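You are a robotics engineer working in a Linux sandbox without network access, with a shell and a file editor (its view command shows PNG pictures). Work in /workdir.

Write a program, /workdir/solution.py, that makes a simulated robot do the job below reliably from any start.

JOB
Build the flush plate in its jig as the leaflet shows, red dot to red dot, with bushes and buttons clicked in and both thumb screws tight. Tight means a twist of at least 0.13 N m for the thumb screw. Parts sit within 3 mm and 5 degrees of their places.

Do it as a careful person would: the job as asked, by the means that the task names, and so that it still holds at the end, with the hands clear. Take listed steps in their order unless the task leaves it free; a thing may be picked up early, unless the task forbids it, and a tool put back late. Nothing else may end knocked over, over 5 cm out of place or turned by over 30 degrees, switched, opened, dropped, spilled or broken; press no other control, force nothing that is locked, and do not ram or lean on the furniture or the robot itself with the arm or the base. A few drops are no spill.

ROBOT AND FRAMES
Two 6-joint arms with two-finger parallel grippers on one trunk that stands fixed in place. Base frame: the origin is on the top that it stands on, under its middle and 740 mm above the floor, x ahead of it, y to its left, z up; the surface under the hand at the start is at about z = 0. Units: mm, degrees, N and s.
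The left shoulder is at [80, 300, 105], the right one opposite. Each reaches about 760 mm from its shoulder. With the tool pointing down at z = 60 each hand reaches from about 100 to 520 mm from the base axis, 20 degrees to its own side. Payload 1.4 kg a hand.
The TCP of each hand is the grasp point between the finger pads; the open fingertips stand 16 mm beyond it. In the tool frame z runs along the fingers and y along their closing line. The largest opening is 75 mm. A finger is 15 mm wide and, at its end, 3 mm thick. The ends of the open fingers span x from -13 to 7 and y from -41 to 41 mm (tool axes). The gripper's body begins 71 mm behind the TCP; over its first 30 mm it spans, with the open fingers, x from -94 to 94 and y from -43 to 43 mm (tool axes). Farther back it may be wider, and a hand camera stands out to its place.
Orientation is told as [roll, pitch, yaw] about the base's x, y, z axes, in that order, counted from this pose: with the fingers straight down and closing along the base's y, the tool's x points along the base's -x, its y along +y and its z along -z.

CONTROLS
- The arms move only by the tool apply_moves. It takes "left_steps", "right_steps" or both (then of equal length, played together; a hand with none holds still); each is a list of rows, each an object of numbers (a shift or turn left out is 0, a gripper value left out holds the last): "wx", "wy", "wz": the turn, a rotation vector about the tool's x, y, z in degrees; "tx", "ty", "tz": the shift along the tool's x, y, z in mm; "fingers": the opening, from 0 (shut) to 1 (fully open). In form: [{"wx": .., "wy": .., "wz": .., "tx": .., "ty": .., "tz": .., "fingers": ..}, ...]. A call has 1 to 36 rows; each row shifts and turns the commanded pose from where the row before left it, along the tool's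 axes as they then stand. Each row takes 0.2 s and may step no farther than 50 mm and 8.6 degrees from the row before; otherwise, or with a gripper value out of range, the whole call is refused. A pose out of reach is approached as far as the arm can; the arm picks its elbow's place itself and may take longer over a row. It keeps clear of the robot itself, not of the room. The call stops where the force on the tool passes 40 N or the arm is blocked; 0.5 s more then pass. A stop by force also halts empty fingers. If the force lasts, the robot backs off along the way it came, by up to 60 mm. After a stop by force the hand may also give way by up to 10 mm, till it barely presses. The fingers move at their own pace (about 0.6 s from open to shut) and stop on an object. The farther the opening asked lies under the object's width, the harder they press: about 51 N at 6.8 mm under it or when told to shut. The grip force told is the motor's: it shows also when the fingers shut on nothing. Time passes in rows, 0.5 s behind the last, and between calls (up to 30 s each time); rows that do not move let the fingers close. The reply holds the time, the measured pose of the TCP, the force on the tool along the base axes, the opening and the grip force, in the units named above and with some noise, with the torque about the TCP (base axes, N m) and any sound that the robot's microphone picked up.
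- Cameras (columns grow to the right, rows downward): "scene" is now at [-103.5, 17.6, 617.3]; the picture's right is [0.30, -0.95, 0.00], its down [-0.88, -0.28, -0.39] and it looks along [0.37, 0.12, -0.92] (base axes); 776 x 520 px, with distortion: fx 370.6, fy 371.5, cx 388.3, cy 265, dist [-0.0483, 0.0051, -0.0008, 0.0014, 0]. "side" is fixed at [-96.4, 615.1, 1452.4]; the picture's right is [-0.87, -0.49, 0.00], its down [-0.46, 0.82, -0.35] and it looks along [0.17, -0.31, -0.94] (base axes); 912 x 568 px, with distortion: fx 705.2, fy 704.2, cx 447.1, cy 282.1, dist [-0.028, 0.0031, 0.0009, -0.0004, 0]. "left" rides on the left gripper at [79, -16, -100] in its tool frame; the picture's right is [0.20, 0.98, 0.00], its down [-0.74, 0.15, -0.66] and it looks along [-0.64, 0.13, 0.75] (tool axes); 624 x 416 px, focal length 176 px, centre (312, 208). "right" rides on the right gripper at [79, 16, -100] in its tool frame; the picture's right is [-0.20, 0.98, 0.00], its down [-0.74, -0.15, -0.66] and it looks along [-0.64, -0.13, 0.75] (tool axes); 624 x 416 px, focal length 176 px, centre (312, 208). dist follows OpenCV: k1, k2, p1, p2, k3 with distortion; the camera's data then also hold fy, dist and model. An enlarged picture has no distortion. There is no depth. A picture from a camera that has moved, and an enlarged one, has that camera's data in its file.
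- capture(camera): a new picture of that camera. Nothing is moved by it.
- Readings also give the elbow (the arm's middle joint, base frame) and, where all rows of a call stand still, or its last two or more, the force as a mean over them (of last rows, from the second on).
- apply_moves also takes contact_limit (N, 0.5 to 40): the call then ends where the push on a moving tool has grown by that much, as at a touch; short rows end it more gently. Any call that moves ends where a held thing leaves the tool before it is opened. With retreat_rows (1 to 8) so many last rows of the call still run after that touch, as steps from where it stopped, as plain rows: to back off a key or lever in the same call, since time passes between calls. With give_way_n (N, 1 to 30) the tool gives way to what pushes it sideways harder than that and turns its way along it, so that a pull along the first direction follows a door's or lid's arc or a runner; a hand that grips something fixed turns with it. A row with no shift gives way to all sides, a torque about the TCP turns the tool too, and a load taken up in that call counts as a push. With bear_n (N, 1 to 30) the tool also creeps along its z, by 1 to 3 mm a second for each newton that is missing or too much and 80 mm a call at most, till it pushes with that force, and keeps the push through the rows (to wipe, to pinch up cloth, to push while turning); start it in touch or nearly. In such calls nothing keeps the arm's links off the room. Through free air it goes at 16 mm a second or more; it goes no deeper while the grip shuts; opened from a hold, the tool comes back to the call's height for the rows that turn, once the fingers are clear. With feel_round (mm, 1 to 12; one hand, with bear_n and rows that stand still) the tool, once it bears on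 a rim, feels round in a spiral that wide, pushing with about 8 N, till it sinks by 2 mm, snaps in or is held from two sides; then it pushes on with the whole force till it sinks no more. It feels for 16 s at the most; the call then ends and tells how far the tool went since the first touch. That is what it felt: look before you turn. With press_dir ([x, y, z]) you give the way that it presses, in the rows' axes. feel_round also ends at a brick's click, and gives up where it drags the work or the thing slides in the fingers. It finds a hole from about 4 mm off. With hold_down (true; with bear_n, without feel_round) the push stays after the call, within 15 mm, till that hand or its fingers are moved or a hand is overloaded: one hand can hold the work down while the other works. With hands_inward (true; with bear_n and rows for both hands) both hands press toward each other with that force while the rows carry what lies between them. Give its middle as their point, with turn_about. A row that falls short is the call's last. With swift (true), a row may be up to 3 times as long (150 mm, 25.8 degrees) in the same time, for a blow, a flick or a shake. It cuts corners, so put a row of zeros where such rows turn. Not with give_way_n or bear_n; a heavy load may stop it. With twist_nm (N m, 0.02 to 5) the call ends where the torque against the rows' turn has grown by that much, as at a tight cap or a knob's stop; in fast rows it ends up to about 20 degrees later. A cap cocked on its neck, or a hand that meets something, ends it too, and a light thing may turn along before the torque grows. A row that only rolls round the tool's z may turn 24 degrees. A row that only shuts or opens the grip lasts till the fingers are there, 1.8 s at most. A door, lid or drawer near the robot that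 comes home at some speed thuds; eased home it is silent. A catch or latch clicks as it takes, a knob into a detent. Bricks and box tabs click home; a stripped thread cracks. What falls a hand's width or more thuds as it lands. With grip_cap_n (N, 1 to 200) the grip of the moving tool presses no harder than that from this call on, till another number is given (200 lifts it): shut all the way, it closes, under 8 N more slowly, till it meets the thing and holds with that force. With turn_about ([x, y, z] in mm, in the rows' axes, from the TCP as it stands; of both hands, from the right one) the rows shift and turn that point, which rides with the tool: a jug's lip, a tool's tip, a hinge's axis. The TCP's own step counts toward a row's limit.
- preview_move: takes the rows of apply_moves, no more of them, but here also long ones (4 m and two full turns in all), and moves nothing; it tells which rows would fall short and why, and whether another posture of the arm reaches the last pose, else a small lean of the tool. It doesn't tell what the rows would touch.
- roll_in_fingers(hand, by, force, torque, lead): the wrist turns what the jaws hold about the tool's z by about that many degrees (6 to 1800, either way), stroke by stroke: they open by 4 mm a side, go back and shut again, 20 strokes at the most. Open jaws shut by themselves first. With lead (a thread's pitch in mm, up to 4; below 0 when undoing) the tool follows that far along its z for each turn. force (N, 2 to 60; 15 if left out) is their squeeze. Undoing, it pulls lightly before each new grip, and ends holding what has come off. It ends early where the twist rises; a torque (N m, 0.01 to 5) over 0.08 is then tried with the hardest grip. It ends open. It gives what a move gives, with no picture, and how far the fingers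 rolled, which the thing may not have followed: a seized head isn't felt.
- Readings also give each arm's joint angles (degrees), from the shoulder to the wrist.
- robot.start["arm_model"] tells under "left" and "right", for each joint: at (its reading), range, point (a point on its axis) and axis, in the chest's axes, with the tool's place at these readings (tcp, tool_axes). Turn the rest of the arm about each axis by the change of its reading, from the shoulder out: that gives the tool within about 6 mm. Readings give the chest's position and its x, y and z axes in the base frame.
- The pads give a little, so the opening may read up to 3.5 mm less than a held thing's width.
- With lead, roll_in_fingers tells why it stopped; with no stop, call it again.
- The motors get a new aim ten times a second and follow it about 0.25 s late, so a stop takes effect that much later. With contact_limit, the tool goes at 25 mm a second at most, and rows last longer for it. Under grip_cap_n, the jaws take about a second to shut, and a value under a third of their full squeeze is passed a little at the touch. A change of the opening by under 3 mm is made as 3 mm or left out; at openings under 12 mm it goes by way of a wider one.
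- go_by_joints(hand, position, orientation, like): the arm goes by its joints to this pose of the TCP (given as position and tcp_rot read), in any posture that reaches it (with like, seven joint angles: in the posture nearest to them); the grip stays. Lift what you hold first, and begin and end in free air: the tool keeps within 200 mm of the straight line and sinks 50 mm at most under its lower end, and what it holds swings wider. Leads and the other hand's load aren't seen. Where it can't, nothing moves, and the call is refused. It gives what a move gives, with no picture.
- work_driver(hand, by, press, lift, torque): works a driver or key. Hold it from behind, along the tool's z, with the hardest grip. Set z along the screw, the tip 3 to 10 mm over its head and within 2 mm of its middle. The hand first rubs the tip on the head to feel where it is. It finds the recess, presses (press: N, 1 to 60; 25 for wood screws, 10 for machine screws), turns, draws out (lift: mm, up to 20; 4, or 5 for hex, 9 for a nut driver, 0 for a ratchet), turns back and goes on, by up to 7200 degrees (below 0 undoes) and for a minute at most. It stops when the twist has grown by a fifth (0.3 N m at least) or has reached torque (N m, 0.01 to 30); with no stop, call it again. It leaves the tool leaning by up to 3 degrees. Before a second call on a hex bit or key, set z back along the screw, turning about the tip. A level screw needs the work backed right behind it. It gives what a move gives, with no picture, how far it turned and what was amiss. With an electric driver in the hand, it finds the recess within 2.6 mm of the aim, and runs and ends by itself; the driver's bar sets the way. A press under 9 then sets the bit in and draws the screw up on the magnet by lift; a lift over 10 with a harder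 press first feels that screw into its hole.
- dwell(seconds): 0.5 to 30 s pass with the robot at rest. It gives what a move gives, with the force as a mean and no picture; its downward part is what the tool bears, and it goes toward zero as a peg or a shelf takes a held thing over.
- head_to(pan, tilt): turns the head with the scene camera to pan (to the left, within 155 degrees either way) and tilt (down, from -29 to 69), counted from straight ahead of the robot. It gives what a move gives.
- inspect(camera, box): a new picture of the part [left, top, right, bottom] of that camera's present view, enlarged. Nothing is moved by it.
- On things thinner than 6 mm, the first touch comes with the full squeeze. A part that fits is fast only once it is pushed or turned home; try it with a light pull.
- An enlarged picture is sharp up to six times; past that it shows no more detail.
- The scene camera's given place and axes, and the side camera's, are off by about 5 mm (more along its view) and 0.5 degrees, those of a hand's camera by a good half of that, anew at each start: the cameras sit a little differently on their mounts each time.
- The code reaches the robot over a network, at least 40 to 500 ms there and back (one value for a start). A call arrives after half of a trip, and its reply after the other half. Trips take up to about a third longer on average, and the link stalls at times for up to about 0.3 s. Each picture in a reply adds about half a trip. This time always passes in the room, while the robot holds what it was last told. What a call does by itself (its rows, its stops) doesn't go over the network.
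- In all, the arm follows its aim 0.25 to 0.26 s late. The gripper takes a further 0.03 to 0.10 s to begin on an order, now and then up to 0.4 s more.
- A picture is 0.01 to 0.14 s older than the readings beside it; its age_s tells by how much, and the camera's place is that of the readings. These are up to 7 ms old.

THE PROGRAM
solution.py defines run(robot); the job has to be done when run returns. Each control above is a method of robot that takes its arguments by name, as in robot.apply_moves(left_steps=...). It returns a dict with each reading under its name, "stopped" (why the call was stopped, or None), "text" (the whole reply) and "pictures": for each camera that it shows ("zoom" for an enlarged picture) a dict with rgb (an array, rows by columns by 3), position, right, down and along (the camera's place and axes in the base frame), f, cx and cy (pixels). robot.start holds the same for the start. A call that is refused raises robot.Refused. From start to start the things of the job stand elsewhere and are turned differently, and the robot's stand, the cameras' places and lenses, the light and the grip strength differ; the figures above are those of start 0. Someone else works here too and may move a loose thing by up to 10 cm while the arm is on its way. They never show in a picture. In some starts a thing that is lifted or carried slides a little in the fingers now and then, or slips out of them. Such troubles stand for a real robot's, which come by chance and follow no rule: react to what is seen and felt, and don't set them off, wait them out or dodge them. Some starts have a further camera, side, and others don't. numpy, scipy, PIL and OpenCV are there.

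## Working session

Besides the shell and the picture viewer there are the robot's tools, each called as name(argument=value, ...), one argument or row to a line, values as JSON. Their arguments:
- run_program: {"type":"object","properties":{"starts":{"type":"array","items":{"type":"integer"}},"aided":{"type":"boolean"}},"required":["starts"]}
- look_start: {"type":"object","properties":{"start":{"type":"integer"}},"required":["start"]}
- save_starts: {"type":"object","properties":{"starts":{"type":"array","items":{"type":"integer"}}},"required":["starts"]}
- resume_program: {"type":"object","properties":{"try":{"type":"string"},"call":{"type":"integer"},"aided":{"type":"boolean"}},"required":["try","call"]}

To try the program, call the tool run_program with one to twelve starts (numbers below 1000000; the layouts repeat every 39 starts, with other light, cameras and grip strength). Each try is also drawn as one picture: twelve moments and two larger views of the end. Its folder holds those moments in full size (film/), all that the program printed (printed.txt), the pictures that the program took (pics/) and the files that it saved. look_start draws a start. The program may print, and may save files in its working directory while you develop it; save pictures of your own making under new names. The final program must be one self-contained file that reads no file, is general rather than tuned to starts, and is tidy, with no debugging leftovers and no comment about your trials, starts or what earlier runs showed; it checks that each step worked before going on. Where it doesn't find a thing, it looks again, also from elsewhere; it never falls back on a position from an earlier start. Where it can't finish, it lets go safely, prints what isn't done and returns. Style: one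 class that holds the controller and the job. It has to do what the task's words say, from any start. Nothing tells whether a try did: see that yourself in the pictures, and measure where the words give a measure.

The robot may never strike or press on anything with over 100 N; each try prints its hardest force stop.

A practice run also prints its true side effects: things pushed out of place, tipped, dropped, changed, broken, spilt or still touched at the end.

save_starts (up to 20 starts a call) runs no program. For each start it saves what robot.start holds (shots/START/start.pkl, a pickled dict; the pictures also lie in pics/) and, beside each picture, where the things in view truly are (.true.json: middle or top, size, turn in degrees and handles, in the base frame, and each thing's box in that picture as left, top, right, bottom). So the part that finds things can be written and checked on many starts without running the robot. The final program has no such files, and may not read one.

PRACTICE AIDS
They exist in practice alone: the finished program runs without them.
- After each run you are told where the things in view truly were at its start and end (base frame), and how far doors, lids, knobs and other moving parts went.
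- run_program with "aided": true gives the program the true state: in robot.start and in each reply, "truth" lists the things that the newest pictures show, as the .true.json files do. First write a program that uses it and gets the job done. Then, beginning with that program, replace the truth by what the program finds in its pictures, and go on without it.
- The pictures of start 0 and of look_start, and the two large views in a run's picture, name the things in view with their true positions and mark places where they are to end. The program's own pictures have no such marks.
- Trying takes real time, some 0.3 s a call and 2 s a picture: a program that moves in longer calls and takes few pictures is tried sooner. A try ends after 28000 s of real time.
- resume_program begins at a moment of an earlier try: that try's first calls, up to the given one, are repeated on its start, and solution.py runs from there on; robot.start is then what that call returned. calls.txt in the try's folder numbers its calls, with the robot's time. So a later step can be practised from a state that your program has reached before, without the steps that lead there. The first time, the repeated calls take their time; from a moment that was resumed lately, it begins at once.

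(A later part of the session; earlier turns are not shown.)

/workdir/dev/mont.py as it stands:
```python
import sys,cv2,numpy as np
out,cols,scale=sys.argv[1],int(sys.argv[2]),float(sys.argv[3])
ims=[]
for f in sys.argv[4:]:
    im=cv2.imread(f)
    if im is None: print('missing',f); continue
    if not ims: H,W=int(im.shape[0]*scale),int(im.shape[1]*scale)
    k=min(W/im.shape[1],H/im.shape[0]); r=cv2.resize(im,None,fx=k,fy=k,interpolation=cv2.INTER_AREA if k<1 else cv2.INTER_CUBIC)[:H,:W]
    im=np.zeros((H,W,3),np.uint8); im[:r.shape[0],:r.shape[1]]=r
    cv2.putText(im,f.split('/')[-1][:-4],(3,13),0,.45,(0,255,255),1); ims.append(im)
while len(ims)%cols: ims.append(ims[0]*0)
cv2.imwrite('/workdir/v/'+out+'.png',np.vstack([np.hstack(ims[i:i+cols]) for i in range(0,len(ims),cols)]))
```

run_program(
  starts=[158,165,175,178,180,189,193,182,164,172,185,192],
  aided=true,
)

```text
start 158: the program ran to its end; ended at 1180 s after 744 calls; force stops 0; side effects: flush plate leaflet is still touched; picture: runs/042_start158/film.png
truly, at the start (base frame, mm): back frame middle [197.0, 56.0, 16.0], turned -61.0 degrees; face plate middle [540.0, 4.0, 7.0], turned -4.0 degrees; blue push rod middle [423.0, -614.0, 5.0], turned -12.0 degrees; rocker middle [173.0, -773.0, 5.0], turned 22.0 degrees; green push rod middle [407.0, -695.0, 5.0], turned 98.0 degrees; rocker middle [170.0, -606.0, 5.0], turned 22.0 degrees; spring middle [289.0, -540.0, 45.0], turned -90.0 degrees; spring middle [289.0, -580.0, 45.0], turned -90.0 degrees; spring middle [289.0, -620.0, 45.0], turned -90.0 degrees; spring middle [289.0, -660.0, 45.0], turned -90.0 degrees; guide bush middle [138.0, -345.0, 9.0], turned -171.0 degrees; thumb screw middle [350.0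, -497.0, 11.0], turned -29.0 degrees; large button middle [39.0, -510.0, 8.0], turned 50.0 degrees; guide bush middle [405.0, -785.0, 9.0], turned -113.0 degrees; thumb screw middle [310.0, -796.0, 11.0], turned 6.0 degrees; small button middle [523.0, -704.0, 8.0], turned 173.0 degrees
truly, at the end (base frame, mm): back frame middle [295.0, -321.0, 34.0], turned -90.0 degrees; face plate middle [296.0, -321.0, 41.0], turned -90.0 degrees; blue push rod middle [295.0, -259.0, 24.0], turned -10.0 degrees; rocker middle [296.0, -249.0, 46.0], turned 90.0 degrees; green push rod middle [296.0, -383.0, 24.0], turned 175.0 degrees; rocker middle [296.0, -392.0, 46.0], turned -90.0 degrees; spring middle [278.0, -307.0, 37.0], turned -45.0 degrees; spring middle [313.0, -306.0, 37.0], turned -90.0 degrees; spring middle [278.0, -360.0, 37.0], turned -75.0 degrees; spring middle [313.0, -361.0, 37.0], turned -15.0 degrees; guide bush middle [295.0, -259.0, 23.0], turned -166.0 degrees; thumb screw middle [350.0, -497.0, 11.0], turned -29.0 degrees; large button middle [39.0, -510.0, 8.0], turned 50.0 degrees; guide bush middle [295.0, -383.0, 23.0], turned 45.0 degrees; thumb screw middle [310.0, -796.0, 11.0], turned 6.0 degrees; small button middle [493.0, -804.0, 8.0], turned 129.0 degrees
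/workdir/runs/042_start158/main_src.py:696: RuntimeWarning: divide by zero encountered in scalar divide
  fit.seen = edges[:, 13].sum() / visible_edges(view, model, fit.T, ())[:, 13].sum()
KeyError('too many setbacks')
cpu 153 calls 744

start 165: the program ran to its end; ended at 1873 s after 1034 calls; force stops 0; side effects: none; picture: runs/042_start165/film.png
truly, at the start (base frame, mm): back frame middle [73.0, 512.0, 16.0], turned -2.0 degrees; face plate middle [320.0, 548.0, 7.0], turned 86.0 degrees; blue push rod middle [236.0, -225.0, 21.0], turned 146.0 degrees; rocker middle [7.0, -190.0, 5.0], turned 98.0 degrees; green push rod middle [39.0, -77.0, 5.0], turned 166.0 degrees; rocker middle [338.0, -179.0, 5.0], turned 176.0 degrees; spring middle [201.0, -64.0, 45.0], turned -88.0 degrees; spring middle [202.0, -104.0, 45.0], turned -88.0 degrees; spring middle [204.0, -144.0, 45.0], turned -88.0 degrees; spring middle [206.0, -184.0, 45.0], turned -88.0 degrees; guide bush middle [54.0, 176.0, 9.0], turned -26.0 degrees; thumb screw middle [254.0, -340.0, 11.0], turned -103.0 degrees; large button middle [378.0, -21.0, 8.0], turned -126.0 degrees; guide bush middle [-10.0, 137.0, 9.0], turned 87.0 degrees; thumb screw middle [250.0, -261.0, 11.0], turned 143.0 degrees; small button middle [421.0, -279.0, 8.0], turned 77.0 degrees
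truly, at the end (base frame, mm): back frame middle [194.0, 180.0, 34.0], turned -90.0 degrees; face plate middle [194.0, 180.0, 41.0], turned -90.0 degrees; blue push rod middle [194.0, 242.0, 24.0], turned -82.0 degrees; rocker middle [194.0, 108.0, 46.0], turned -89.0 degrees; green push rod middle [194.0, 118.0, 24.0], turned 63.0 degrees; rocker middle [193.0, 252.0, 46.0], turned 90.0 degrees; spring middle [176.0, 194.0, 37.0], turned -28.0 degrees; spring middle [212.0, 194.0, 37.0], turned -29.0 degrees; spring middle [176.0, 140.0, 37.0], turned -60.0 degrees; spring middle [212.0, 141.0, 37.0], turned -102.0 degrees; guide bush middle [194.0, 118.0, 23.0], turned 96.0 degrees; thumb screw middle [194.0, 294.0, 45.0], turned 64.0 degrees; large button middle [194.0, 223.0, 48.0], turned 90.0 degrees; guide bush middle [194.0, 242.0, 23.0], turned 163.0 degrees; thumb screw middle [194.0, 66.0, 45.0], turned -50.0 degrees; small button middle [194.0, 120.0, 48.0], turned 90.0 degrees
The flush plate is built.
cpu 145 calls 1034

start 175: the program ran to its end; ended at 1407 s after 885 calls; force stops 0; side effects: none; picture: runs/042_start175/film.png
truly, at the start (base frame, mm): back frame middle [149.0, 584.0, 16.0], turned 44.0 degrees; face plate middle [472.0, 712.0, 7.0], turned -108.0 degrees; blue push rod middle [350.0, -120.0, 5.0], turned 110.0 degrees; rocker middle [165.0, -164.0, 5.0], turned 142.0 degrees; green push rod middle [380.0, 56.0, 5.0], turned 130.0 degrees; rocker middle [270.0, -228.0, 5.0], turned -20.0 degrees; spring middle [289.0, 60.0, 45.0], turned -90.0 degrees; spring middle [289.0, 20.0, 45.0], turned -90.0 degrees; spring middle [289.0, -20.0, 45.0], turned -90.0 degrees; spring middle [289.0, -60.0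, 45.0], turned -90.0 degrees; guide bush middle [170.0, 238.0, 9.0], turned 34.0 degrees; thumb screw middle [197.0, -81.0, 11.0], turned -13.0 degrees; large button middle [485.0, 244.0, 8.0], turned 102.0 degrees; guide bush middle [137.0, 278.0, 9.0], turned -60.0 degrees; thumb screw middle [261.0, 100.0, 11.0], turned -125.0 degrees; small button middle [474.0, 57.0, 8.0], turned 159.0 degrees
truly, at the end (base frame, mm): back frame middle [295.0, 279.0, 34.0], turned -90.0 degrees; face plate middle [296.0, 279.0, 41.0], turned -90.0 degrees; blue push rod middle [295.0, 342.0, 24.0], turned -169.0 degrees; rocker middle [295.0, 351.0, 46.0], turned 90.0 degrees; green push rod middle [295.0, 218.0, 24.0], turned 60.0 degrees; rocker middle [295.0, 207.0, 46.0], turned -90.0 degrees; spring middle [277.0, 294.0, 37.0], turned -76.0 degrees; spring middle [313.0, 294.0, 37.0], turned 14.0 degrees; spring middle [278.0, 239.0, 37.0], turned -106.0 degrees; spring middle [313.0, 240.0, 37.0], turned -30.0 degrees; guide bush middle [295.0, 341.0, 23.0], turned -66.0 degrees; thumb screw middle [295.0, 393.0, 45.0], turned 115.0 degrees; large button middle [295.0, 322.0, 48.0], turned 90.0 degrees; thumb screw middle [296.0, 165.0, 45.0], turned 98.0 degrees; small button middle [295.0, 219.0, 48.0], turned 90.0 degrees; parts board middle [265.0, -40.0, 20.0], turned -90.0 degrees
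The flush plate is built.
cpu 139 calls 885

start 178: the program ran to its end; ended at 1605 s after 1098 calls; force stops 0; side effects: none; picture: runs/042_start178/film.png
truly, at the start (base frame, mm): back frame middle [425.0, 435.0, 16.0], turned 2.0 degrees; face plate middle [714.0, 393.0, 7.0], turned -117.0 degrees; blue push rod middle [36.0, -131.0, 5.0], turned 76.0 degrees; rocker middle [432.0, -49.0, 5.0], turned 83.0 degrees; green push rod middle [101.0, 52.0, 5.0], turned -165.0 degrees; rocker middle [169.0, 150.0, 5.0], turned -11.0 degrees; spring middle [247.0, 50.0, 45.0], turned -135.0 degrees; spring middle [218.0, 22.0, 45.0], turned -135.0 degrees; spring middle [190.0, -6.0, 45.0], turned -135.0 degrees; spring middle [162.0, -35.0, 45.0], turned -135.0 degrees; guide bush middle [282.0, -32.0, 9.0], turned 30.0 degrees; thumb screw middle [263.0, 102.0, 15.0], turned 105.0 degrees; large button middle [586.0, 119.0, 8.0], turned 36.0 degrees; guide bush middle [246.0, 247.0, 9.0], turned -140.0 degrees; thumb screw middle [288.0, 24.0, 11.0], turned 52.0 degrees; small button middle [162.0, -159.0, 8.0], turned 151.0 degrees
truly, at the end (base frame, mm): back frame middle [407.0, 201.0, 34.0], turned -135.0 degrees; face plate middle [407.0, 201.0, 41.0], turned -135.0 degrees; blue push rod middle [450.0, 244.0, 24.0], turned 72.0 degrees; rocker middle [355.0, 150.0, 46.0], turned -135.0 degrees; green push rod middle [362.0, 157.0, 24.0], turned 72.0 degrees; rocker middle [457.0, 251.0, 46.0], turned 45.0 degrees; spring middle [365.0, 185.0, 37.0], turned -87.0 degrees; spring middle [391.0, 160.0, 37.0], turned -120.0 degrees; guide bush middle [363.0, 157.0, 23.0], turned -141.0 degrees; thumb screw middle [326.0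, 120.0, 47.0], turned -4.0 degrees; large button middle [437.0, 231.0, 48.0], turned 45.0 degrees; guide bush middle [450.0, 245.0, 23.0], turned -145.0 degrees; thumb screw middle [487.0, 281.0, 45.0], turned 101.0 degrees; small button middle [364.0, 158.0, 48.0], turned -135.0 degrees
The flush plate is built.
cpu 167 calls 1098

start 180: the program ran to its end; ended at 1664 s after 847 calls; force stops 0; side effects: none; picture: runs/042_start180/film.png
truly, at the start (base frame, mm): back frame middle [135.0, 639.0, 16.0], turned -124.0 degrees; face plate middle [410.0, 721.0, 7.0], turned 88.0 degrees; blue push rod middle [136.0, 281.0, 5.0], turned -6.0 degrees; rocker middle [170.0, 54.0, 5.0], turned 139.0 degrees; green push rod middle [132.0, 112.0, 5.0], turned -102.0 degrees; rocker middle [58.0, 70.0, 5.0], turned 145.0 degrees; spring middle [327.0, 29.0, 45.0], turned -81.0 degrees; spring middle [333.0, -11.0, 45.0], turned -81.0 degrees; spring middle [340.0, -50.0, 45.0], turned -81.0 degrees; spring middle [346.0, -90.0, 45.0], turned -81.0 degrees; guide bush middle [116.0, -97.0, 9.0], turned 149.0 degrees; thumb screw middle [247.0, -240.0, 11.0], turned -124.0 degrees; large button middle [468.0, 313.0, 8.0], turned -50.0 degrees; guide bush middle [467.0, 34.0, 9.0], turned -53.0 degrees; thumb screw middle [448.0, -209.0, 11.0], turned -23.0 degrees; small button middle [609.0, -5.0, 8.0], turned -123.0 degrees
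truly, at the end (base frame, mm): back frame middle [295.0, 280.0, 34.0], turned -90.0 degrees; face plate middle [295.0, 279.0, 41.0], turned -89.0 degrees; blue push rod middle [294.0, 342.0, 24.0], turned 110.0 degrees; rocker middle [294.0, 352.0, 46.0], turned 89.0 degrees; green push rod middle [295.0, 218.0, 24.0], turned 61.0 degrees; spring middle [276.0, 293.0, 37.0], turned -29.0 degrees; spring middle [312.0, 294.0, 37.0], turned -75.0 degrees; spring middle [276.0, 239.0, 37.0], turned -106.0 degrees; spring middle [314.0, 240.0, 37.0], turned 17.0 degrees; guide bush middle [295.0, 342.0, 23.0], turned 73.0 degrees; thumb screw middle [294.0, 394.0, 45.0], turned 109.0 degrees; large button middle [295.0, 323.0, 48.0], turned -89.0 degrees; guide bush middle [295.0, 218.0, 23.0], turned 156.0 degrees; thumb screw middle [296.0, 166.0, 45.0], turned 169.0 degrees; small button middle [295.0, 220.0, 48.0], turned -89.0 degrees; parts board middle [319.0, -74.0, 20.0], turned -81.0 degrees
The flush plate is built.
cpu 134 calls 847

start 189: the program ran to its end; ended at 1313 s after 795 calls; force stops 0; side effects: none; picture: runs/042_start189/film.png
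truly, at the start (base frame, mm): back frame middle [110.0, 565.0, 16.0], turned 107.0 degrees; face plate middle [411.0, 648.0, 7.0], turned 68.0 degrees; blue push rod middle [158.0, 172.0, 5.0], turned 83.0 degrees; rocker middle [412.0, 46.0, 5.0], turned 14.0 degrees; green push rod middle [209.0, 207.0, 15.0], turned 162.0 degrees; rocker middle [502.0, 41.0, 5.0], turned 80.0 degrees; spring middle [289.0, 60.0, 45.0], turned -90.0 degrees; spring middle [289.0, 20.0, 45.0], turned -90.0 degrees; spring middle [289.0, -20.0, 45.0], turned -90.0 degrees; spring middle [289.0, -60.0, 45.0], turned -90.0 degrees; guide bush middle [109.0, 47.0, 9.0], turned 145.0 degrees; thumb screw middle [531.0, -8.0, 11.0], turned 153.0 degrees; large button middle [457.0, 229.0, 8.0], turned -134.0 degrees; guide bush middle [395.0, -86.0, 9.0], turned -18.0 degrees; thumb screw middle [318.0, -194.0, 11.0], turned -125.0 degrees; small button middle [407.0, -174.0, 8.0], turned 79.0 degrees
truly, at the end (base frame, mm): back frame middle [295.0, 280.0, 34.0], turned -90.0 degrees; face plate middle [295.0, 280.0, 41.0], turned -90.0 degrees; blue push rod middle [294.0, 341.0, 24.0], turned 126.0 degrees; rocker middle [294.0, 351.0, 46.0], turned 90.0 degrees; green push rod middle [295.0, 218.0, 25.0], turned 15.0 degrees; rocker middle [294.0, 207.0, 47.0], turned -90.0 degrees; spring middle [276.0, 293.0, 37.0], turned -66.0 degrees; spring middle [313.0, 294.0, 37.0], turned -82.0 degrees; spring middle [276.0, 240.0, 37.0], turned -76.0 degrees; spring middle [313.0, 240.0, 37.0], turned 11.0 degrees; guide bush middle [295.0, 342.0, 23.0], turned 97.0 degrees; thumb screw middle [296.0, 166.0, 45.0], turned -180.0 degrees; large button middle [295.0, 323.0, 48.0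], turned -90.0 degrees; guide bush middle [295.0, 218.0, 24.0], turned -17.0 degrees; thumb screw middle [294.0, 394.0, 45.0], turned 150.0 degrees; small button middle [295.0, 220.0, 48.0], turned 90.0 degrees
The flush plate is built.
cpu 108 calls 795

start 193: the program ran to its end; ended at 1456 s after 833 calls; force stops 0; side effects: none; picture: runs/042_start193/film.png
truly, at the start (base frame, mm): back frame middle [57.0, 556.0, 16.0], turned 40.0 degrees; face plate middle [427.0, 728.0, 7.0], turned 28.0 degrees; blue push rod middle [407.0, 171.0, 5.0], turned -174.0 degrees; rocker middle [80.0, 47.0, 5.0], turned -77.0 degrees; green push rod middle [297.0, 157.0, 5.0], turned -59.0 degrees; rocker middle [464.0, -6.0, 5.0], turned 36.0 degrees; spring middle [215.0, 111.0, 45.0], turned -85.0 degrees; spring middle [218.0, 71.0, 45.0], turned -85.0 degrees; spring middle [222.0, 31.0, 45.0], turned -85.0 degrees; spring middle [225.0, -8.0, 45.0], turned -85.0 degrees; guide bush middle [449.0, 145.0, 9.0], turned -145.0 degrees; thumb screw middle [279.0, -161.0, 11.0], turned -146.0 degrees; large button middle [409.0, 273.0, 8.0], turned -107.0 degrees; guide bush middle [367.0, -27.0, 9.0], turned -125.0 degrees; thumb screw middle [354.0, -116.0, 11.0], turned 5.0 degrees; small button middle [321.0, 48.0, 8.0], turned -92.0 degrees
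truly, at the end (base frame, mm): back frame middle [245.0, 330.0, 34.0], turned -90.0 degrees; face plate middle [245.0, 329.0, 41.0], turned -90.0 degrees; blue push rod middle [245.0, 392.0, 24.0], turned -169.0 degrees; rocker middle [244.0, 257.0, 46.0], turned -90.0 degrees; green push rod middle [244.0, 267.0, 24.0], turned 10.0 degrees; rocker middle [245.0, 402.0, 46.0], turned 90.0 degrees; spring middle [227.0, 343.0, 37.0], turned -30.0 degrees; spring middle [262.0, 343.0, 37.0], turned -76.0 degrees; spring middle [226.0, 289.0, 37.0], turned -92.0 degrees; spring middle [262.0, 289.0, 37.0], turned -63.0 degrees; guide bush middle [245.0, 392.0, 23.0], turned -162.0 degrees; thumb screw middle [245.0, 444.0, 45.0], turned -147.0 degrees; large button middle [245.0, 373.0, 48.0], turned -90.0 degrees; guide bush middle [245.0, 268.0, 23.0], turned 11.0 degrees; thumb screw middle [245.0, 216.0, 45.0], turned 177.0 degrees; small button middle [245.0, 270.0, 48.0], turned -90.0 degrees
The flush plate is built.
cpu 102 calls 833

start 182: the program ran to its end; ended at 2388 s after 1401 calls; force stops 0; side effects: fp bush1 is still touched; picture: runs/042_start182/film.png
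truly, at the start (base frame, mm): back frame middle [163.0, -16.0, 16.0], turned -96.0 degrees; face plate middle [430.0, -13.0, 7.0], turned -77.0 degrees; blue push rod middle [50.0, -478.0, 5.0], turned 18.0 degrees; rocker middle [79.0, -725.0, 5.0], turned 41.0 degrees; green push rod middle [122.0, -491.0, 5.0], turned -72.0 degrees; rocker middle [367.0, -631.0, 5.0], turned -63.0 degrees; spring middle [289.0, -540.0, 45.0], turned -90.0 degrees; spring middle [289.0, -580.0, 45.0], turned -90.0 degrees; spring middle [289.0, -620.0, 45.0], turned -90.0 degrees; spring middle [289.0, -660.0, 45.0], turned -90.0 degrees; guide bush middle [473.0, -527.0, 9.0], turned 118.0 degrees; thumb screw middle [141.0, -402.0, 11.0], turned 170.0 degrees; large button middle [438.0, -244.0, 8.0], turned -157.0 degrees; guide bush middle [593.0, -742.0, 9.0], turned 60.0 degrees; thumb screw middle [337.0, -514.0, 11.0], turned -124.0 degrees; small button middle [476.0, -659.0, 8.0], turned 46.0 degrees
truly, at the end (base frame, mm): back frame middle [295.0, -320.0, 34.0], turned -90.0 degrees; face plate middle [430.0, -13.0, 7.0], turned -77.0 degrees; blue push rod middle [50.0, -478.0, 5.0], turned 18.0 degrees; rocker middle [79.0, -725.0, 5.0], turned 41.0 degrees; green push rod middle [122.0, -491.0, 5.0], turned -72.0 degrees; rocker middle [367.0, -631.0, 5.0], turned -63.0 degrees; spring middle [289.0, -540.0, 45.0], turned -90.0 degrees; spring middle [289.0, -580.0, 45.0], turned -90.0 degrees; spring middle [289.0, -620.0, 45.0], turned -90.0 degrees; spring middle [289.0, -660.0, 45.0], turned -90.0 degrees; guide bush middle [294.0, -258.0, 23.0], turned 75.0 degrees; thumb screw middle [141.0, -402.0, 11.0], turned 170.0 degrees; large button middle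 [438.0, -244.0, 8.0], turned -157.0 degrees; guide bush middle [218.0, -35.0, 26.0], turned 61.0 degrees; thumb screw middle [337.0, -514.0, 11.0], turned -124.0 degrees; small button middle [476.0, -655.0, 8.0], turned 46.0 degrees
KeyError('too many calls')
cpu 770 calls 1401

start 164: the program ran to its end; ended at 1376 s after 833 calls; force stops 0; side effects: none; picture: runs/042_start164/film.png
truly, at the start (base frame, mm): back frame middle [233.0, 521.0, 16.0], turned -65.0 degrees; face plate middle [421.0, 444.0, 7.0], turned -84.0 degrees; blue push rod middle [283.0, 0.0, 5.0], turned -144.0 degrees; rocker middle [564.0, -110.0, 5.0], turned -102.0 degrees; green push rod middle [138.0, -144.0, 5.0], turned 53.0 degrees; rocker middle [475.0, -126.0, 5.0], turned -91.0 degrees; spring middle [289.0, -40.0, 45.0], turned -90.0 degrees; spring middle [289.0, -80.0, 45.0], turned -90.0 degrees; spring middle [289.0, -120.0, 45.0], turned -90.0 degrees; spring middle [289.0, -160.0, 45.0], turned -90.0 degrees; guide bush middle [116.0, -13.0, 9.0], turned 63.0 degrees; thumb screw middle [486.0, -255.0, 11.0], turned 36.0 degrees; large button middle [394.0, -88.0, 8.0], turned 118.0 degrees; guide bush middle [105.0, 128.0, 9.0], turned -87.0 degrees; thumb screw middle [515.0, -63.0, 11.0], turned 132.0 degrees; small button middle [376.0, -231.0, 8.0], turned 44.0 degrees
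truly, at the end (base frame, mm): back frame middle [295.0, 179.0, 34.0], turned -90.0 degrees; face plate middle [294.0, 179.0, 41.0], turned -90.0 degrees; blue push rod middle [294.0, 241.0, 24.0], turned -106.0 degrees; rocker middle [295.0, 107.0, 46.0], turned -90.0 degrees; green push rod middle [295.0, 117.0, 24.0], turned 82.0 degrees; rocker middle [294.0, 251.0, 46.0], turned 90.0 degrees; spring middle [276.0, 193.0, 37.0], turned -105.0 degrees; spring middle [312.0, 193.0, 37.0], turned -86.0 degrees; spring middle [276.0, 140.0, 37.0], turned -89.0 degrees; spring middle [312.0, 139.0, 37.0], turned -104.0 degrees; guide bush middle [295.0, 117.0, 23.0], turned -135.0 degrees; thumb screw middle [294.0, 293.0, 45.0], turned -127.0 degrees; large button middle [295.0, 222.0, 48.0], turned 91.0 degrees; guide bush middle [295.0, 241.0, 23.0], turned -134.0 degrees; thumb screw middle [295.0, 65.0, 45.0], turned -177.0 degrees; small button middle [295.0, 119.0, 48.0], turned 91.0 degrees
The flush plate is built.
cpu 137 calls 833

start 172: the program ran to its end; ended at 1526 s after 900 calls; force stops 0; side effects: none; picture: runs/042_start172/film.png
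truly, at the start (base frame, mm): back frame middle [159.0, 690.0, 16.0], turned -117.0 degrees; face plate middle [393.0, 603.0, 7.0], turned 98.0 degrees; blue push rod middle [623.0, -20.0, 6.0], turned -99.0 degrees; rocker middle [538.0, 14.0, 5.0], turned 26.0 degrees; green push rod middle [436.0, -233.0, 5.0], turned -140.0 degrees; rocker middle [82.0, -121.0, 5.0], turned 135.0 degrees; spring middle [304.0, 55.0, 45.0], turned -90.0 degrees; spring middle [304.0, 15.0, 45.0], turned -90.0 degrees; spring middle [304.0, -25.0, 45.0], turned -90.0 degrees; spring middle [304.0, -65.0, 45.0], turned -90.0 degrees; guide bush middle [161.0, 52.0, 9.0], turned -19.0 degrees; thumb screw middle [505.0, 46.0, 11.0], turned -126.0 degrees; large button middle [463.0, 332.0, 8.0], turned 106.0 degrees; guide bush middle [126.0, -222.0, 9.0], turned 115.0 degrees; thumb screw middle [379.0, 7.0, 11.0], turned 77.0 degrees; small button middle [393.0, -96.0, 8.0], turned -96.0 degrees
truly, at the end (base frame, mm): back frame middle [295.0, 280.0, 34.0], turned -90.0 degrees; face plate middle [295.0, 279.0, 41.0], turned -89.0 degrees; blue push rod middle [294.0, 341.0, 24.0], turned 178.0 degrees; rocker middle [297.0, 207.0, 46.0], turned -91.0 degrees; green push rod middle [296.0, 217.0, 24.0], turned 137.0 degrees; rocker middle [295.0, 352.0, 46.0], turned 91.0 degrees; spring middle [277.0, 293.0, 37.0], turned -89.0 degrees; spring middle [313.0, 293.0, 37.0], turned -43.0 degrees; spring middle [277.0, 239.0, 37.0], turned -85.0 degrees; spring middle [313.0, 239.0, 37.0], turned -90.0 degrees; guide bush middle [295.0, 342.0, 23.0], turned -127.0 degrees; thumb screw middle [296.0, 166.0, 45.0], turned 143.0 degrees; large button middle [295.0, 322.0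, 49.0], turned 90.0 degrees; guide bush middle [295.0, 218.0, 23.0], turned -95.0 degrees; thumb screw middle [295.0, 394.0, 45.0], turned -160.0 degrees; small button middle [290.0, 217.0, 58.0], turned -89.0 degrees
KeyError('too many setbacks')
cpu 200 calls 900

start 185: the program ran to its end; ended at 1186 s after 817 calls; force stops 0; side effects: none; picture: runs/042_start185/film.png
truly, at the start (base frame, mm): back frame middle [149.0, 573.0, 16.0], turned 28.0 degrees; face plate middle [516.0, 639.0, 7.0], turned -154.0 degrees; blue push rod middle [150.0, -158.0, 5.0], turned -56.0 degrees; rocker middle [96.0, -32.0, 5.0], turned 61.0 degrees; green push rod middle [235.0, 44.0, 22.0], turned -106.0 degrees; rocker middle [413.0, 202.0, 5.0], turned -62.0 degrees; spring middle [286.0, 45.0, 45.0], turned -86.0 degrees; spring middle [289.0, 5.0, 45.0], turned -86.0 degrees; spring middle [292.0, -35.0, 45.0], turned -86.0 degrees; spring middle [295.0, -75.0, 45.0], turned -86.0 degrees; guide bush middle [64.0, 74.0, 9.0], turned -33.0 degrees; thumb screw middle [226.0, 103.0, 11.0], turned -165.0 degrees; large button middle [493.0, 225.0, 8.0], turned -103.0 degrees; guide bush middle [578.0, -12.0, 9.0], turned 178.0 degrees; thumb screw middle [377.0, -163.0, 11.0], turned -48.0 degrees; small button middle [470.0, 77.0, 8.0], turned 30.0 degrees
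truly, at the end (base frame, mm): back frame middle [295.0, 280.0, 34.0], turned -90.0 degrees; face plate middle [295.0, 279.0, 41.0], turned -90.0 degrees; blue push rod middle [294.0, 341.0, 24.0], turned 178.0 degrees; rocker middle [296.0, 208.0, 46.0], turned -90.0 degrees; green push rod middle [295.0, 217.0, 24.0], turned 51.0 degrees; rocker middle [294.0, 352.0, 46.0], turned 88.0 degrees; spring middle [277.0, 293.0, 37.0], turned -75.0 degrees; spring middle [312.0, 293.0, 37.0], turned -29.0 degrees; spring middle [277.0, 239.0, 37.0], turned -86.0 degrees; spring middle [313.0, 239.0, 37.0], turned -60.0 degrees; guide bush middle [295.0, 342.0, 23.0], turned -138.0 degrees; thumb screw middle [295.0, 166.0, 45.0], turned 102.0 degrees; large button middle [295.0, 323.0, 48.0], turned -89.0 degrees; guide bush middle [295.0, 218.0, 23.0], turned 9.0 degrees; thumb screw middle [294.0, 394.0, 45.0], turned 110.0 degrees; small button middle [295.0, 220.0, 48.0], turned -89.0 degrees
The flush plate is built.
cpu 82 calls 817

start 192: the program ran to its end; ended at 1211 s after 787 calls; force stops 0; side effects: none; picture: runs/042_start192/film.png
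truly, at the start (base frame, mm): back frame middle [121.0, 532.0, 16.0], turned 22.0 degrees; face plate middle [410.0, 339.0, 7.0], turned -89.0 degrees; blue push rod middle [152.0, -269.0, 5.0], turned 107.0 degrees; rocker middle [123.0, -26.0, 5.0], turned 177.0 degrees; green push rod middle [288.0, -303.0, 5.0], turned 134.0 degrees; rocker middle [446.0, -184.0, 5.0], turned -90.0 degrees; spring middle [239.0, 10.0, 45.0], turned -90.0 degrees; spring middle [239.0, -30.0, 45.0], turned -90.0 degrees; spring middle [239.0, -70.0, 45.0], turned -90.0 degrees; spring middle [239.0, -110.0, 45.0], turned -90.0 degrees; guide bush middle [372.0, -156.0, 9.0], turned 167.0 degrees; thumb screw middle [255.0, -231.0, 11.0], turned -176.0 degrees; large button middle [62.0, 120.0, 8.0], turned -11.0 degrees; guide bush middle [117.0, -141.0, 9.0], turned -5.0 degrees; thumb screw middle [452.0, -124.0, 11.0], turned -22.0 degrees; small button middle [404.0, -5.0, 8.0], turned -82.0 degrees
truly, at the end (base frame, mm): back frame middle [244.0, 231.0, 34.0], turned -90.0 degrees; face plate middle [244.0, 231.0, 41.0], turned -90.0 degrees; blue push rod middle [244.0, 293.0, 24.0], turned 98.0 degrees; rocker middle [244.0, 303.0, 46.0], turned 88.0 degrees; green push rod middle [244.0, 169.0, 24.0], turned 119.0 degrees; rocker middle [244.0, 159.0, 46.0], turned -90.0 degrees; spring middle [226.0, 245.0, 37.0], turned -90.0 degrees; spring middle [262.0, 244.0, 37.0], turned -89.0 degrees; spring middle [226.0, 191.0, 37.0], turned -61.0 degrees; spring middle [262.0, 191.0, 37.0], turned -87.0 degrees; guide bush middle [244.0, 169.0, 23.0], turned -123.0 degrees; thumb screw middle [244.0, 117.0, 45.0], turned -53.0 degrees; large button middle [244.0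, 274.0, 48.0], turned 90.0 degrees; guide bush middle [244.0, 293.0, 23.0], turned -105.0 degrees; thumb screw middle [244.0, 345.0, 45.0], turned 100.0 degrees; small button middle [244.0, 171.0, 49.0], turned -90.0 degrees
KeyError('too many setbacks')
cpu 89 calls 787
```

```bash
cd /workdir; for s in 158 165 175 178 180 189 193 182 164 172 185 192; do echo "== $s"; grep -E "SETBACK|SHOVE|SITS|DONE survey" runs/042_start$s/log.txt | cut -c1-165 | head -16; done
```

```text
== 158
[ 102  201.7] DONE survey lost ['small button']
[ 184  307.8] SETBACK put in a bush : the bush or its place is not seen
[ 272  453.1] SETBACK put in a bush : the bush does not go into its place
[ 393  647.8] SETBACK put in a green rod : the fingers have not got hold of the green rod
[ 433  711.3] SETBACK put in a green rod : the green rod or its place is not seen
[ 513  836.0] SHOVE rocker [ 183.3 -603.2    4.4] tilt 1.7 yaw 22.5 right cost 4.3 q [-85.  47.  79.  74.  41.  -6.] tilt 46 [ 181.  -631.9   19.1] -> [ 181.  -597.9
[ 533  875.3] SHOVED [ 179.9 -580.4    4.4] tilt 1.6 yaw 41.9
[ 726 1152.0] SETBACK put in a screw : something holds the right hand back
[ 728 1154.8] SETBACK put in a screw : the right arm falls short
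[ 744 1180.3] SETBACK put in a screw : something holds the right hand back
== 165
[  88  206.8] DONE survey lost []
[ 203  371.6] SETBACK put in a blue rod : the fingers have not got hold of the blue rod
== 175
[  70  161.8] DONE survey lost []
[ 148  238.0] SHOVE bush [137.1 278.1   8.1] tilt 0.3 yaw 0.8 left cost 3.8 q [ -8.  -7. 144.  73.  -6. -79.] tilt 30 [136.4 310.2  18.8] -> [147.  186.6  18.8]
[ 162  272.3] SHOVED [141.9 161.    8. ] tilt 0.7 yaw 5.9
[ 539  736.2] SHOVE screw [258.4 101.6  11.2] tilt 90.2 yaw 145.2 left cost 0.9 q [-45.   2. 128.  33.  16.  42.] tilt 24 [285.8 102.   18.6] -> [201.8 102.1  18.6]
[ 553  761.9] SHOVED [196.1  98.   11.1] tilt 90.0 yaw 121.1
== 178
[  34   64.6] DONE survey lost []
[ 181  253.2] SETBACK put in a bush : the bush does not go into its place
[ 549  660.7] SHOVE plate [715.5 394.7  -0.2] tilt 0.1 yaw -116.7 left cost 8.1 q [  9.  61.  45.  34.  -4. -30.] tilt 41 [695.1 404.3  19.5] -> [587.7 466.3  19.5]
[ 562  685.0] SETBACK put in a plate : something holds the left hand back
[ 566  688.8] SHOVE plate [718.2 394.8  -0.2] tilt 0.1 yaw -116.7 left cost 8.3 q [ 12.  64.  38.  38. -18. -32.] tilt 43 [698.8 405.4  18.6] -> [591.4 467.4  18.6]
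[ 584  718.7] SHOVED [629.7 445.    0. ] tilt 0.2 yaw -122.7
[ 701  887.5] SETBACK put in a screw : the fingers have not got hold of the screw
[ 957 1461.3] SITS spring False [-1.1  0.9  0.8] tilt 8.6 yaw 3.6
[ 967 1466.7] SITS spring None [-0.  0.  0.] tilt 0.0 yaw 0.0
== 180
[  72  187.2] DONE survey lost []
[ 182  342.4] SHOVE blue rod [134.9 273.4   7. ] tilt 82.2 yaw -97.6 left cost 4.0 q [  4.   0. 142.  77.  -9. -89.] tilt 40 [131.8 319.8  19. ] -> [153.5 197.7  19.
[ 197  387.1] SHOVED [152.9 186.1   7. ] tilt 80.4 yaw -115.0
== 189
[  53  117.1] DONE survey lost []
== 193
[  34   55.9] DONE survey lost []
[ 731 1290.5] SHOVE large button [526.8 201.8  -0.2] tilt 0.5 yaw 87.2 left cost 4.8 q [-15.  34.  93.  12.  13.   4.] tilt 43 [566.  194.2  18.6] -> [532.5 200.   1
[ 732 1312.0] SETBACK put in a large button : the left arm falls short
[ 734 1314.1] SETBACK put in a large button : the left arm falls short
[ 738 1317.3] SHOVE large button [526.8 201.8  -0.2] tilt 0.5 yaw 87.2 left cost 5.1 q [-17.  35.  92.  19.  15. -55.] tilt 37 [562.9 221.2  23.8] -> [468.8 177.1  2
[ 741 1330.3] SHOVED None
== 182
[ 106  209.0] DONE survey lost ['small button']
[ 171  287.6] SHOVE bush [ 593.7 -741.7    8. ] tilt 0.9 yaw 12.7 right cost 10.6 q [-38.  70.  41.  16.  10.  98.] tilt 54 [ 605.4 -752.9   21.6] -> [ 493.  -700.5 
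[ 189  328.3] SHOVED None
[ 407  705.3] SETBACK put in a bush : no bush is found
[ 608 1052.9] SETBACK put in a bush : no bush is found
[ 812 1396.2] SETBACK put in a bush : no bush is found
[ 989 1711.4] SHOVE bush [ 546.2 -722.3    9. ] tilt 84.3 yaw -155.5 right cost 8.5 q [-43.  62.  51.  17.   1. -59.] tilt 50 [ 570.9 -722.    16.5] -> [ 446.9 -721.
[ 993 1718.4] SHOVED None
[1155 2009.4] SHOVE bush [ 545.8 -722.5    9. ] tilt 83.4 yaw -154.9 right cost 8.5 q [-43.  62.  51.  17.   1. -59.] tilt 50 [ 570.5 -722.3   16.5] -> [ 446.5 -722.
[1159 2016.6] SHOVED [ 546.7 -723.4    9.1] tilt 93.0 yaw -159.1
[1159 2016.6] SHOVE bush [ 546.7 -723.4    9.1] tilt 93.0 yaw -159.1 right cost 8.5 q [-43.  63.  50.  18.   1. -59.] tilt 50 [ 571.4 -723.    16.5] -> [ 447.4 -722.
[1178 2052.3] SHOVED [ 472.1 -714.7    9.1] tilt 89.0 yaw 82.0
[1178 2052.3] SHOVE bush [ 472.1 -714.7    9.1] tilt 89.0 yaw 82.0 right cost 5.8 q [-39.  55.  54.  39. -30. -64.] tilt 43 [ 487.5 -711.3   26.1] -> [ 367.8 -678.9 
[1200 2089.3] SHOVED [ 390.7 -707.2    9.1] tilt 91.1 yaw 84.5
[1347 2315.6] SETBACK put in a bush : the bush cannot be got hold of
== 164
[  52  132.0] DONE survey lost []
== 172
[  71  155.6] DONE survey lost ['frame']
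[ 876 1504.0] SETBACK click in a large button : no finger reaches the large button
[ 880 1507.7] SETBACK click in a large button : no finger reaches the large button
[ 884 1510.8] SETBACK click in a large button : no finger reaches the large button
[ 888 1514.7] SETBACK click in a large button : no finger reaches the large button
[ 892 1517.9] SETBACK click in a large button : no finger reaches the large button
[ 896 1521.6] SETBACK click in a large button : no finger reaches the large button
[ 900 1525.4] SETBACK click in a large button : no finger reaches the large button
== 185
[  35   49.8] DONE survey lost []
== 192
[  28   40.8] DONE survey lost []
[ 150  185.8] SETBACK put in a blue rod : the fingers have not got hold of the blue rod
[ 153  189.2] SETBACK put in a blue rod : the right arm falls short
[ 421  521.9] SETBACK put in a plate : stopped in row 6 (left hand): the held thing left the tool; the commanded pose is now the measured one
[ 478  583.2] SHOVE screw [ 258.1 -230.3   11.1] tilt 89.8 yaw 4.1 right cost 0.8 q [ 18.  -3. 134.  56.   2. -17.] tilt 6 [ 214.  -230.4   17.8] -> [ 258.  -230.3  
[ 496  619.6] SHOVED [ 269.  -231.2   11.1] tilt 89.9 yaw -3.3
[ 775 1199.1] SETBACK click in a small button : no finger reaches the small button
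[ 779 1203.0] SETBACK click in a small button : no finger reaches the small button
[ 783 1207.0] SETBACK click in a small button : no finger reaches the small button
[ 787 1210.9] SETBACK click in a small button : no finger reaches the small button
```

```bash
cd /workdir; sed -n '/STEP fit small button/,$p' runs/042_start172/log.txt | cut -c1-185 | grep -v "see . \(jig\|rack\|frame\)" | head -48; echo; sed -n '/DONE fit large button/,$p' runs/042_start192/log.txt | cut -c1-185 | grep -E "DONE|STEP|small button" | head -16
```

```text
[ 844 1467.9] STEP fit small button
[ 844 1467.9] PLAN small button [394.2 -94.8  -0.2] tilt 0.3 yaw 84.1 left cost 2.2 rise 6 w 59 q [-49.  51.  55.  60. -17. -45.] tilt 22 
[ 845 1467.9]   apply l 14  f=75 -> [ 390.6 -103.4   88. ] F [ 4.5 -5.3  2.2] w 75.0 0.0  
[ 846 1472.3] see l plate  NO sup 0.00 seen 0.00 chi 0.0 d [0. 0. 0. 0. 0. 0.] [294.2 279.3  33.8] tilt 0.1 yaw -89.4
[ 847 1472.3] see l small button  OK sup 0.82 seen 1.00 chi 7.2 d [-2.1  1.  -0.6 -0.1  0.7 -0.5] [393.6 -94.7  -0.2] tilt 0.2 yaw 83.9
[ 848 1472.3]   apply l 1  f=75 -> [ 390.4 -103.5   87.7] F [ 0.6 -0.5  1.3] w 75.0 0.0  
[ 850 1473.8]   apply l 6   -> [ 388.4 -105.8   41.9] F [ 4.5 -4.   2.1] w 75.0 0.0  
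[ 851 1475.9] see l small button  OK sup 0.81 seen 1.00 chi 2.0 d [-1.7 -0.1  0.5  0.2  0.1  0. ] [393.9 -94.9  -0.2] tilt 0.1 yaw 83.9
[ 852 1475.9]   apply l 1   -> [ 388.5 -104.2   43.9] F [-0.5  0.2 -1.7] w 75.0 0.1  
[ 853 1477.0]   apply l 4 {'contact_limit': 12}  -> [ 388.3 -105.4   44.2] F [ 4.4 -4.   1.3] w 75.0 0.0 stopped in row 2 (left hand): the force on the tool changed by as much as was as
[ 854 1478.1]   apply l 1   -> [ 388.5 -105.5   31. ] F [-8.   8.6 -1.4] w 75.0 0.0  
[ 855 1479.0]   apply l 1 {'grip_cap_n': 40} f=0 -> [ 389.9 -105.5   31.9] F [ 3.7 -3.6  1.5] w 57.8 35.7  
[ 856 1480.5]   apply l 4   -> [ 390.6 -106.    48.3] F [-3.3  4.  -0.1] w 57.8 35.8  
[ 857 1482.0] see l small button held OK sup 0.82 seen 0.89 chi 0.9 d [-0.  -0.  -0.8  0.7 -0.2 -0.1] [395.5 -95.6  15.8] tilt 0.2 yaw 83.7
[ 858 1482.0]   apply l 11   -> [296.4 218.9 106. ] F [ 1.7 -1.   0.9] w 57.8 35.7  
[ 859 1485.2] see l plate  OK sup 0.89 seen 0.34 chi 0.6 d [-0.5 -0.  -0.  -0.  -0.   0. ] [294.2 279.3  33.8] tilt 0.1 yaw -89.4
[ 860 1485.2] see l plate  OK sup 0.86 seen 0.34 chi 0.5 d [-0.1  0.  -0.2  0.1 -0.   0.1] [294.2 279.3  33.8] tilt 0.1 yaw -89.4
[ 860 1485.2] see l small button held OK sup 0.86 seen 0.87 chi 2.0 d [ 0.1  0.   0.  -0.6 -0.3  0.3] [295.3 218.9  78.6] tilt 0.4 yaw 90.3
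[ 860 1485.2] TRUTH small button l est-true [ 0.1 -1.4 -0.3] deep 1.3 side 0.5 tilt 1  0.4 
[ 861 1485.2]   apply l 4   -> [295.8 218.7  78.3] F [0.2 1.3 0.5] w 57.8 35.8  
[ 862 1487.5]   apply l 1   -> [295.3 219.   78.5] F [-1.3 -0.3 -2. ] w 57.8 35.8  
[ 863 1488.4]   apply l 1   -> [296.2 218.3  82. ] F [-2.9 -0.7 -2.2] w 57.8 35.9  
[ 864 1489.3] see l plate  OK sup 0.87 seen 0.31 chi 0.3 d [ 0.2 -0.1 -0.2  0.  -0.1  0. ] [294.2 279.3  33.8] tilt 0.1 yaw -89.4
[ 864 1489.3] see l small button held OK sup 0.77 seen 0.88 chi 0.6 d [ 0.4  0.1  0.3  0.1  0.  -0.1] [295.2 218.8  54.7] tilt 0.3 yaw 90.4
[ 864 1489.3] TRUTH small button l est-true [-0.  -0.5 -0.2] deep 0.5 side 0.1 tilt 1  0.3 
[ 865 1489.3]   apply l 1   -> [297.5 218.2  80.2] F [2.5 1.  1.9] w 57.8 36.1  
[ 866 1490.6]   apply l 1   -> [296.2 218.1  79.7] F [1.7 0.2 5.7] w 57.8 35.9  
[ 867 1491.4]   apply l 1   -> [294.4 218.   79.4] F [1.1 0.8 6.3] w 57.8 35.4  
[ 868 1492.3]   apply l 1   -> [294.8 218.9  78.7] F [-2.6 -0.2  7.2] w 57.8 35.7  
[ 869 1493.2]   apply l 1   -> [294.8 218.3  78.6] F [-1.5  0.1  8.6] w 57.8 35.5  
[ 870 1494.0]   apply l 4   -> [293.2 217.4  75. ] F [-0.1 -0.1 12.6] w 57.8 36.4  
[ 871 1495.5]   apply l 19   -> [293.  216.3  72.1] F [-2.2  1.1 10.6] w 57.8 36.0  
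[ 871 1500.0] SINK small button True from [-1.  -0.4 10.4] to [-2.8 -2.4  4. ] early 1.0
[ 872 1500.0]   apply l 1   -> [292.9 216.   72.3] F [-4.1  1.   8.8] w 57.8 35.8  
[ 873 1500.9]   apply l 1  f=68 -> [293.3 216.   73.2] F [ 0.3 -0.5  0. ] w 67.8 0.0  
[ 874 1502.3]   apply l 5   -> [292.5 217.4 106.7] F [-0.8  0.2 -2.3] w 67.8 0.1  
[ 875 1504.0] see l plate  OK sup 0.94 seen 0.43 chi 0.6 d [ 0.1  0.2 -0.1 -0.1 -0.  -0.1] [294.3 279.3  33.8] tilt 0.1 yaw -89.4
[ 876 1504.0] see l small button  OK sup 0.36 seen 0.80 chi 6.7 d [ 2.5 -1.5 -0.4  4.1 -4.7 -0.7] [293.6 217.9  41.3] tilt 6.2 yaw -90.3
[ 876 1504.0] DONE fit small button False [ 1.4 -1.3  0.5] tilt 6.2 yaw -0.9
[ 876 1504.0] DUMP c876.pkl
[ 876 1504.0] STEP click large button
[ 876 1504.0] SETBACK click in a large button : no finger reaches the large button
[ 877 1504.0]   apply l 1   -> [292.6 217.5 106.7] F [-0.4 -0.3 -0.2] w 67.8 0.1  
[ 878 1505.8]   apply l 1   -> [291.9 218.3 125.3] F [-0.8 -1.3 -1.6] w 67.8 0.1  
[ 879 1506.6]   apply l 1  f=75 -> [292.6 218.3 126.6] F [ 0.3  0.3 -1.2] w 74.8 0.0  
[ 880 1507.7] see l plate  OK sup 0.92 seen 0.48 chi 0.4 d [ 0.   0.1 -0.1 -0.1 -0.  -0. ] [294.3 279.2  33.8] tilt 0.1 yaw -89.4
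[ 880 1507.7] STEP click large button
[ 880 1507.7] SETBACK click in a large button : no finger reaches the large button

[ 732 1151.0] DONE fit large button False [ 0.7  0.2 -0.2] tilt 2.3 yaw 0.6
[ 732 1151.0] STEP fit small button
[ 732 1151.0] PLAN small button [403.3  -4.4  -0.2] tilt 0.2 yaw 97.8 left cost 1.9 rise 6 w 59 q [-43.  38.  75.  55. -10. -38.] tilt 15 
[ 735 1157.5] see l small button  OK sup 0.81 seen 1.00 chi 5.9 d [-2.4 -1.7  0.8 -0.4  0.6 -0.4] [403.6  -4.5  -0.2] tilt 0.3 yaw 97.8
[ 739 1160.8] see l small button  OK sup 0.77 seen 1.00 chi 1.4 d [-1.   0.2  0.1 -0.2  0.3 -0.1] [403.4  -4.4  -0.2] tilt 0.4 yaw 97.8
[ 743 1166.2] see l small button held OK sup 0.78 seen 0.87 chi 0.5 d [ 0.5 -0.2  0.5  0.1 -0.5  0.2] [402.7  -3.   13.4] tilt 0.6 yaw 98.1
[ 746 1169.0] see l small button held OK sup 0.74 seen 0.87 chi 4.4 d [ 1.3  0.1  1.4 -0.3 -0.9 -0.1] [244.7 168.4  76.3] tilt 0.3 yaw 89.5
[ 746 1169.0] TRUTH small button l est-true [ 0.6 -1.  -0.7] deep 1.3 side 0.5 tilt 1  0.3 
[ 748 1171.2] see l small button held OK sup 0.64 seen 0.85 chi 4.3 d [1.3 0.4 1.1 0.2 0.1 0.1] [242.7 170.7  53.8] tilt 0.6 yaw 89.9
[ 748 1171.2] TRUTH small button l est-true [ 0.7 -0.7 -0.1] deep 0.7 side 0.7 tilt 1  0.6 
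[ 755 1181.8] SINK small button True from [ 1.8 -1.1 10. ] to [-1.4  0.3  2. ] early 4.5
[ 760 1185.4] see l small button  OK sup 0.59 seen 0.80 chi 4.8 d [-2.6 -0.5  0.5  0.5 -5.4  0.2] [244.  172.3  40.4] tilt 5.4 yaw -89.7
[ 760 1185.4] DONE fit small button False [-1.4 -0.1 -0.5] tilt 5.5 yaw 0.2
[ 760 1185.4] STEP click large button
[ 775 1199.1] DONE click large button True [-0.5  0.4  0.1] tilt 2.1 yaw -0.3
[ 775 1199.1] STEP click small button
```

```bash
cd /workdir; grep -hE "SINK (small|large)|DONE fit (small|large)|DONE click (small|large)" runs/042_start*/log.txt | cut -c15-150 | awk '{printf "%s\n",$0}' | head -70; python3 dev/mont.py m 3 0.75 runs/042_start172/o/{0860,0864,0876,0880}.jpg runs/042_start192/o/{0748,0760}.jpg
```

```text
SINK large button True from [-0.7 -0.1  8.6] to [ 0.  -0.4  1.7] early 1.0
DONE fit large button False [-0.2 -0.1  0.5] tilt 0.5 yaw 0.1
SINK small button True from [-0.5 -0.4  8. ] to [-0.2 -0.   1. ] early 2.0
DONE fit small button False [-0.  -0.1  0.6] tilt 1.4 yaw -0.2
DONE click large button True [ 0.2 -0.1  0. ] tilt 2.9 yaw 0.2
DONE click small button True [ 0.4 -0.1 -0.2] tilt 1.6 yaw -0.0
SINK large button True from [-0.1  0.3  8.9] to [-0.2 -0.6  3. ] early 4.5
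DONE fit large button False [-0.4  0.2  0.4] tilt 1.5 yaw -0.1
SINK small button True from [0.4 0.5 8.5] to [0.4 0.3 0.8] early 2.0
DONE fit small button False [0.3 0.2 0.3] tilt 1.7 yaw -0.8
DONE click large button True [ 0.5  0.4 -0.4] tilt 1.2 yaw -0.1
DONE click small button True [ 0.2  0.4 -0.3] tilt 2.3 yaw -0.2
SINK large button True from [-0.4 -0.7  8.6] to [0.2 1.2 5.1] early 4.5
DONE fit large button False [-0.9 -0.5  0.1] tilt 3.8 yaw -0.8
SINK small button True from [-1.  -0.4 10.4] to [-2.8 -2.4  4. ] early 1.0
DONE fit small button False [ 1.4 -1.3  0.5] tilt 6.2 yaw -0.9
SINK large button True from [-1.   0.1  8.2] to [ 0.3 -0.7  1.2] early 2.0
DONE fit large button False [ 0.6 -0.4  0.2] tilt 2.0 yaw -0.5
SINK small button False from [ 0.3  0.1 10.3] to [-0.5  1.2 10. ] early 0.0
SINK small button True from [-0.4 -0.6  7.7] to [-0.2  0.9  0.1] early 0.0
DONE fit small button False [-0.3 -0.3  0.3] tilt 1.2 yaw 0.2
DONE click large button True [ 0.4 -0.5  0. ] tilt 1.8 yaw -0.2
DONE click small button True [0.  0.2 0. ] tilt 2.5 yaw 0.6
SINK large button False from [ 0.9  0.7 10.9] to [-0.6  5.5  7.9] early 1.0
SINK large button True from [-0.7  0.2  9. ] to [0.1 0.1 2. ] early 1.0
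DONE fit large button False [ 0.2 -0.6 -0.1] tilt 0.4 yaw 0.2
SINK small button False from [-0.4 -0.  10.7] to [-2.5  4.7  8.7] early 1.0
SINK small button False from [ 0.1  0.6 10.9] to [-2.   3.   7.3] early 1.0
SINK small button False from [-0.7 -1.1  8.7] to [-1.5 -0.5  5.7] early 1.0
SINK small button True from [-0.1 -1.5  9.1] to [1.9 0.2 2. ] early 1.0
DONE fit small button False [ 0.2 -0.1 -0.1] tilt 0.5 yaw 0.2
DONE click large button True [ 0.3 -0.3 -0.3] tilt 0.7 yaw 0.1
DONE click small button True [ 0.2 -0.3 -0.3] tilt 1.8 yaw 0.4
SINK large button True from [-0.2 -0.4  8.4] to [ 0.6 -0.2 -0.4] early 0.0
DONE fit large button False [ 0.5 -0.8  1.1] tilt 1.5 yaw -0.2
SINK small button True from [-0.5 -0.3  8.4] to [1.  0.8 0.8] early 0.0
DONE fit small button False [-0.1  0.1 -0.1] tilt 0.4 yaw 0.2
DONE click large button True [1.  0.5 0.4] tilt 1.5 yaw -0.1
DONE click small button True [ 0.  -0.3 -0.1] tilt 2.2 yaw -0.3
SINK large button True from [2.6 0.7 9.6] to [ 0.8 -0.4  3.3] early 2.0
DONE fit large button False [-0.6 -0.1  0.2] tilt 0.7 yaw 0.2
SINK small button True from [0.2 0.  9.2] to [-0.6 -0.2  1.4] early 2.0
DONE fit small button False [-0.2  0.2 -0.4] tilt 1.5 yaw 0.4
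DONE click large button True [-0.5 -0.1 -0.5] tilt 1.0 yaw 0.1
DONE click small button True [-0.5 -0.2 -0.3] tilt 0.5 yaw 0.2
SINK large button True from [-0.4 -0.6  7.8] to [ 0.1  0.7 -0.7] early 0.0
DONE fit large button False [0.1 0.6 0. ] tilt 0.6 yaw 0.0
SINK small button True from [ 0.2  0.5 10.9] to [-0.5  0.8  3. ] early 2.0
DONE fit small button False [-0.2  0.6  0.7] tilt 0.3 yaw -0.3
DONE click large button True [-0.6  0.5 -0.4] tilt 1.4 yaw -0.4
DONE click small button True [-0.4  0.2 -0.4] tilt 0.9 yaw -0.8
SINK large button True from [-0.7  0.1  8.1] to [-0.8 -0.   1.4] early 1.0
DONE fit large button False [ 0.7  0.2 -0.2] tilt 2.3 yaw 0.6
SINK small button True from [ 1.8 -1.1 10. ] to [-1.4  0.3  2. ] early 4.5
DONE fit small button False [-1.4 -0.1 -0.5] tilt 5.5 yaw 0.2
DONE click large button True [-0.5  0.4  0.1] tilt 2.1 yaw -0.3
SINK large button True from [-0.1 -0.4  8.1] to [ 0.5 -0.2  0.6] early 0.0
DONE fit large button False [-0.6 -0.7  0.1] tilt 1.3 yaw -0.0
SINK small button True from [-0.4  0.2  8.9] to [ 0.1 -0.3 -0.5] early 1.0
DONE fit small button False [-0.4 -0.2 -0.4] tilt 1.0 yaw -0.1
DONE click large button True [ 0.  -0.7  0.1] tilt 1.7 yaw -0.3
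DONE click small button True [-1.1 -0.1 -0.5] tilt 2.2 yaw -0.1
```

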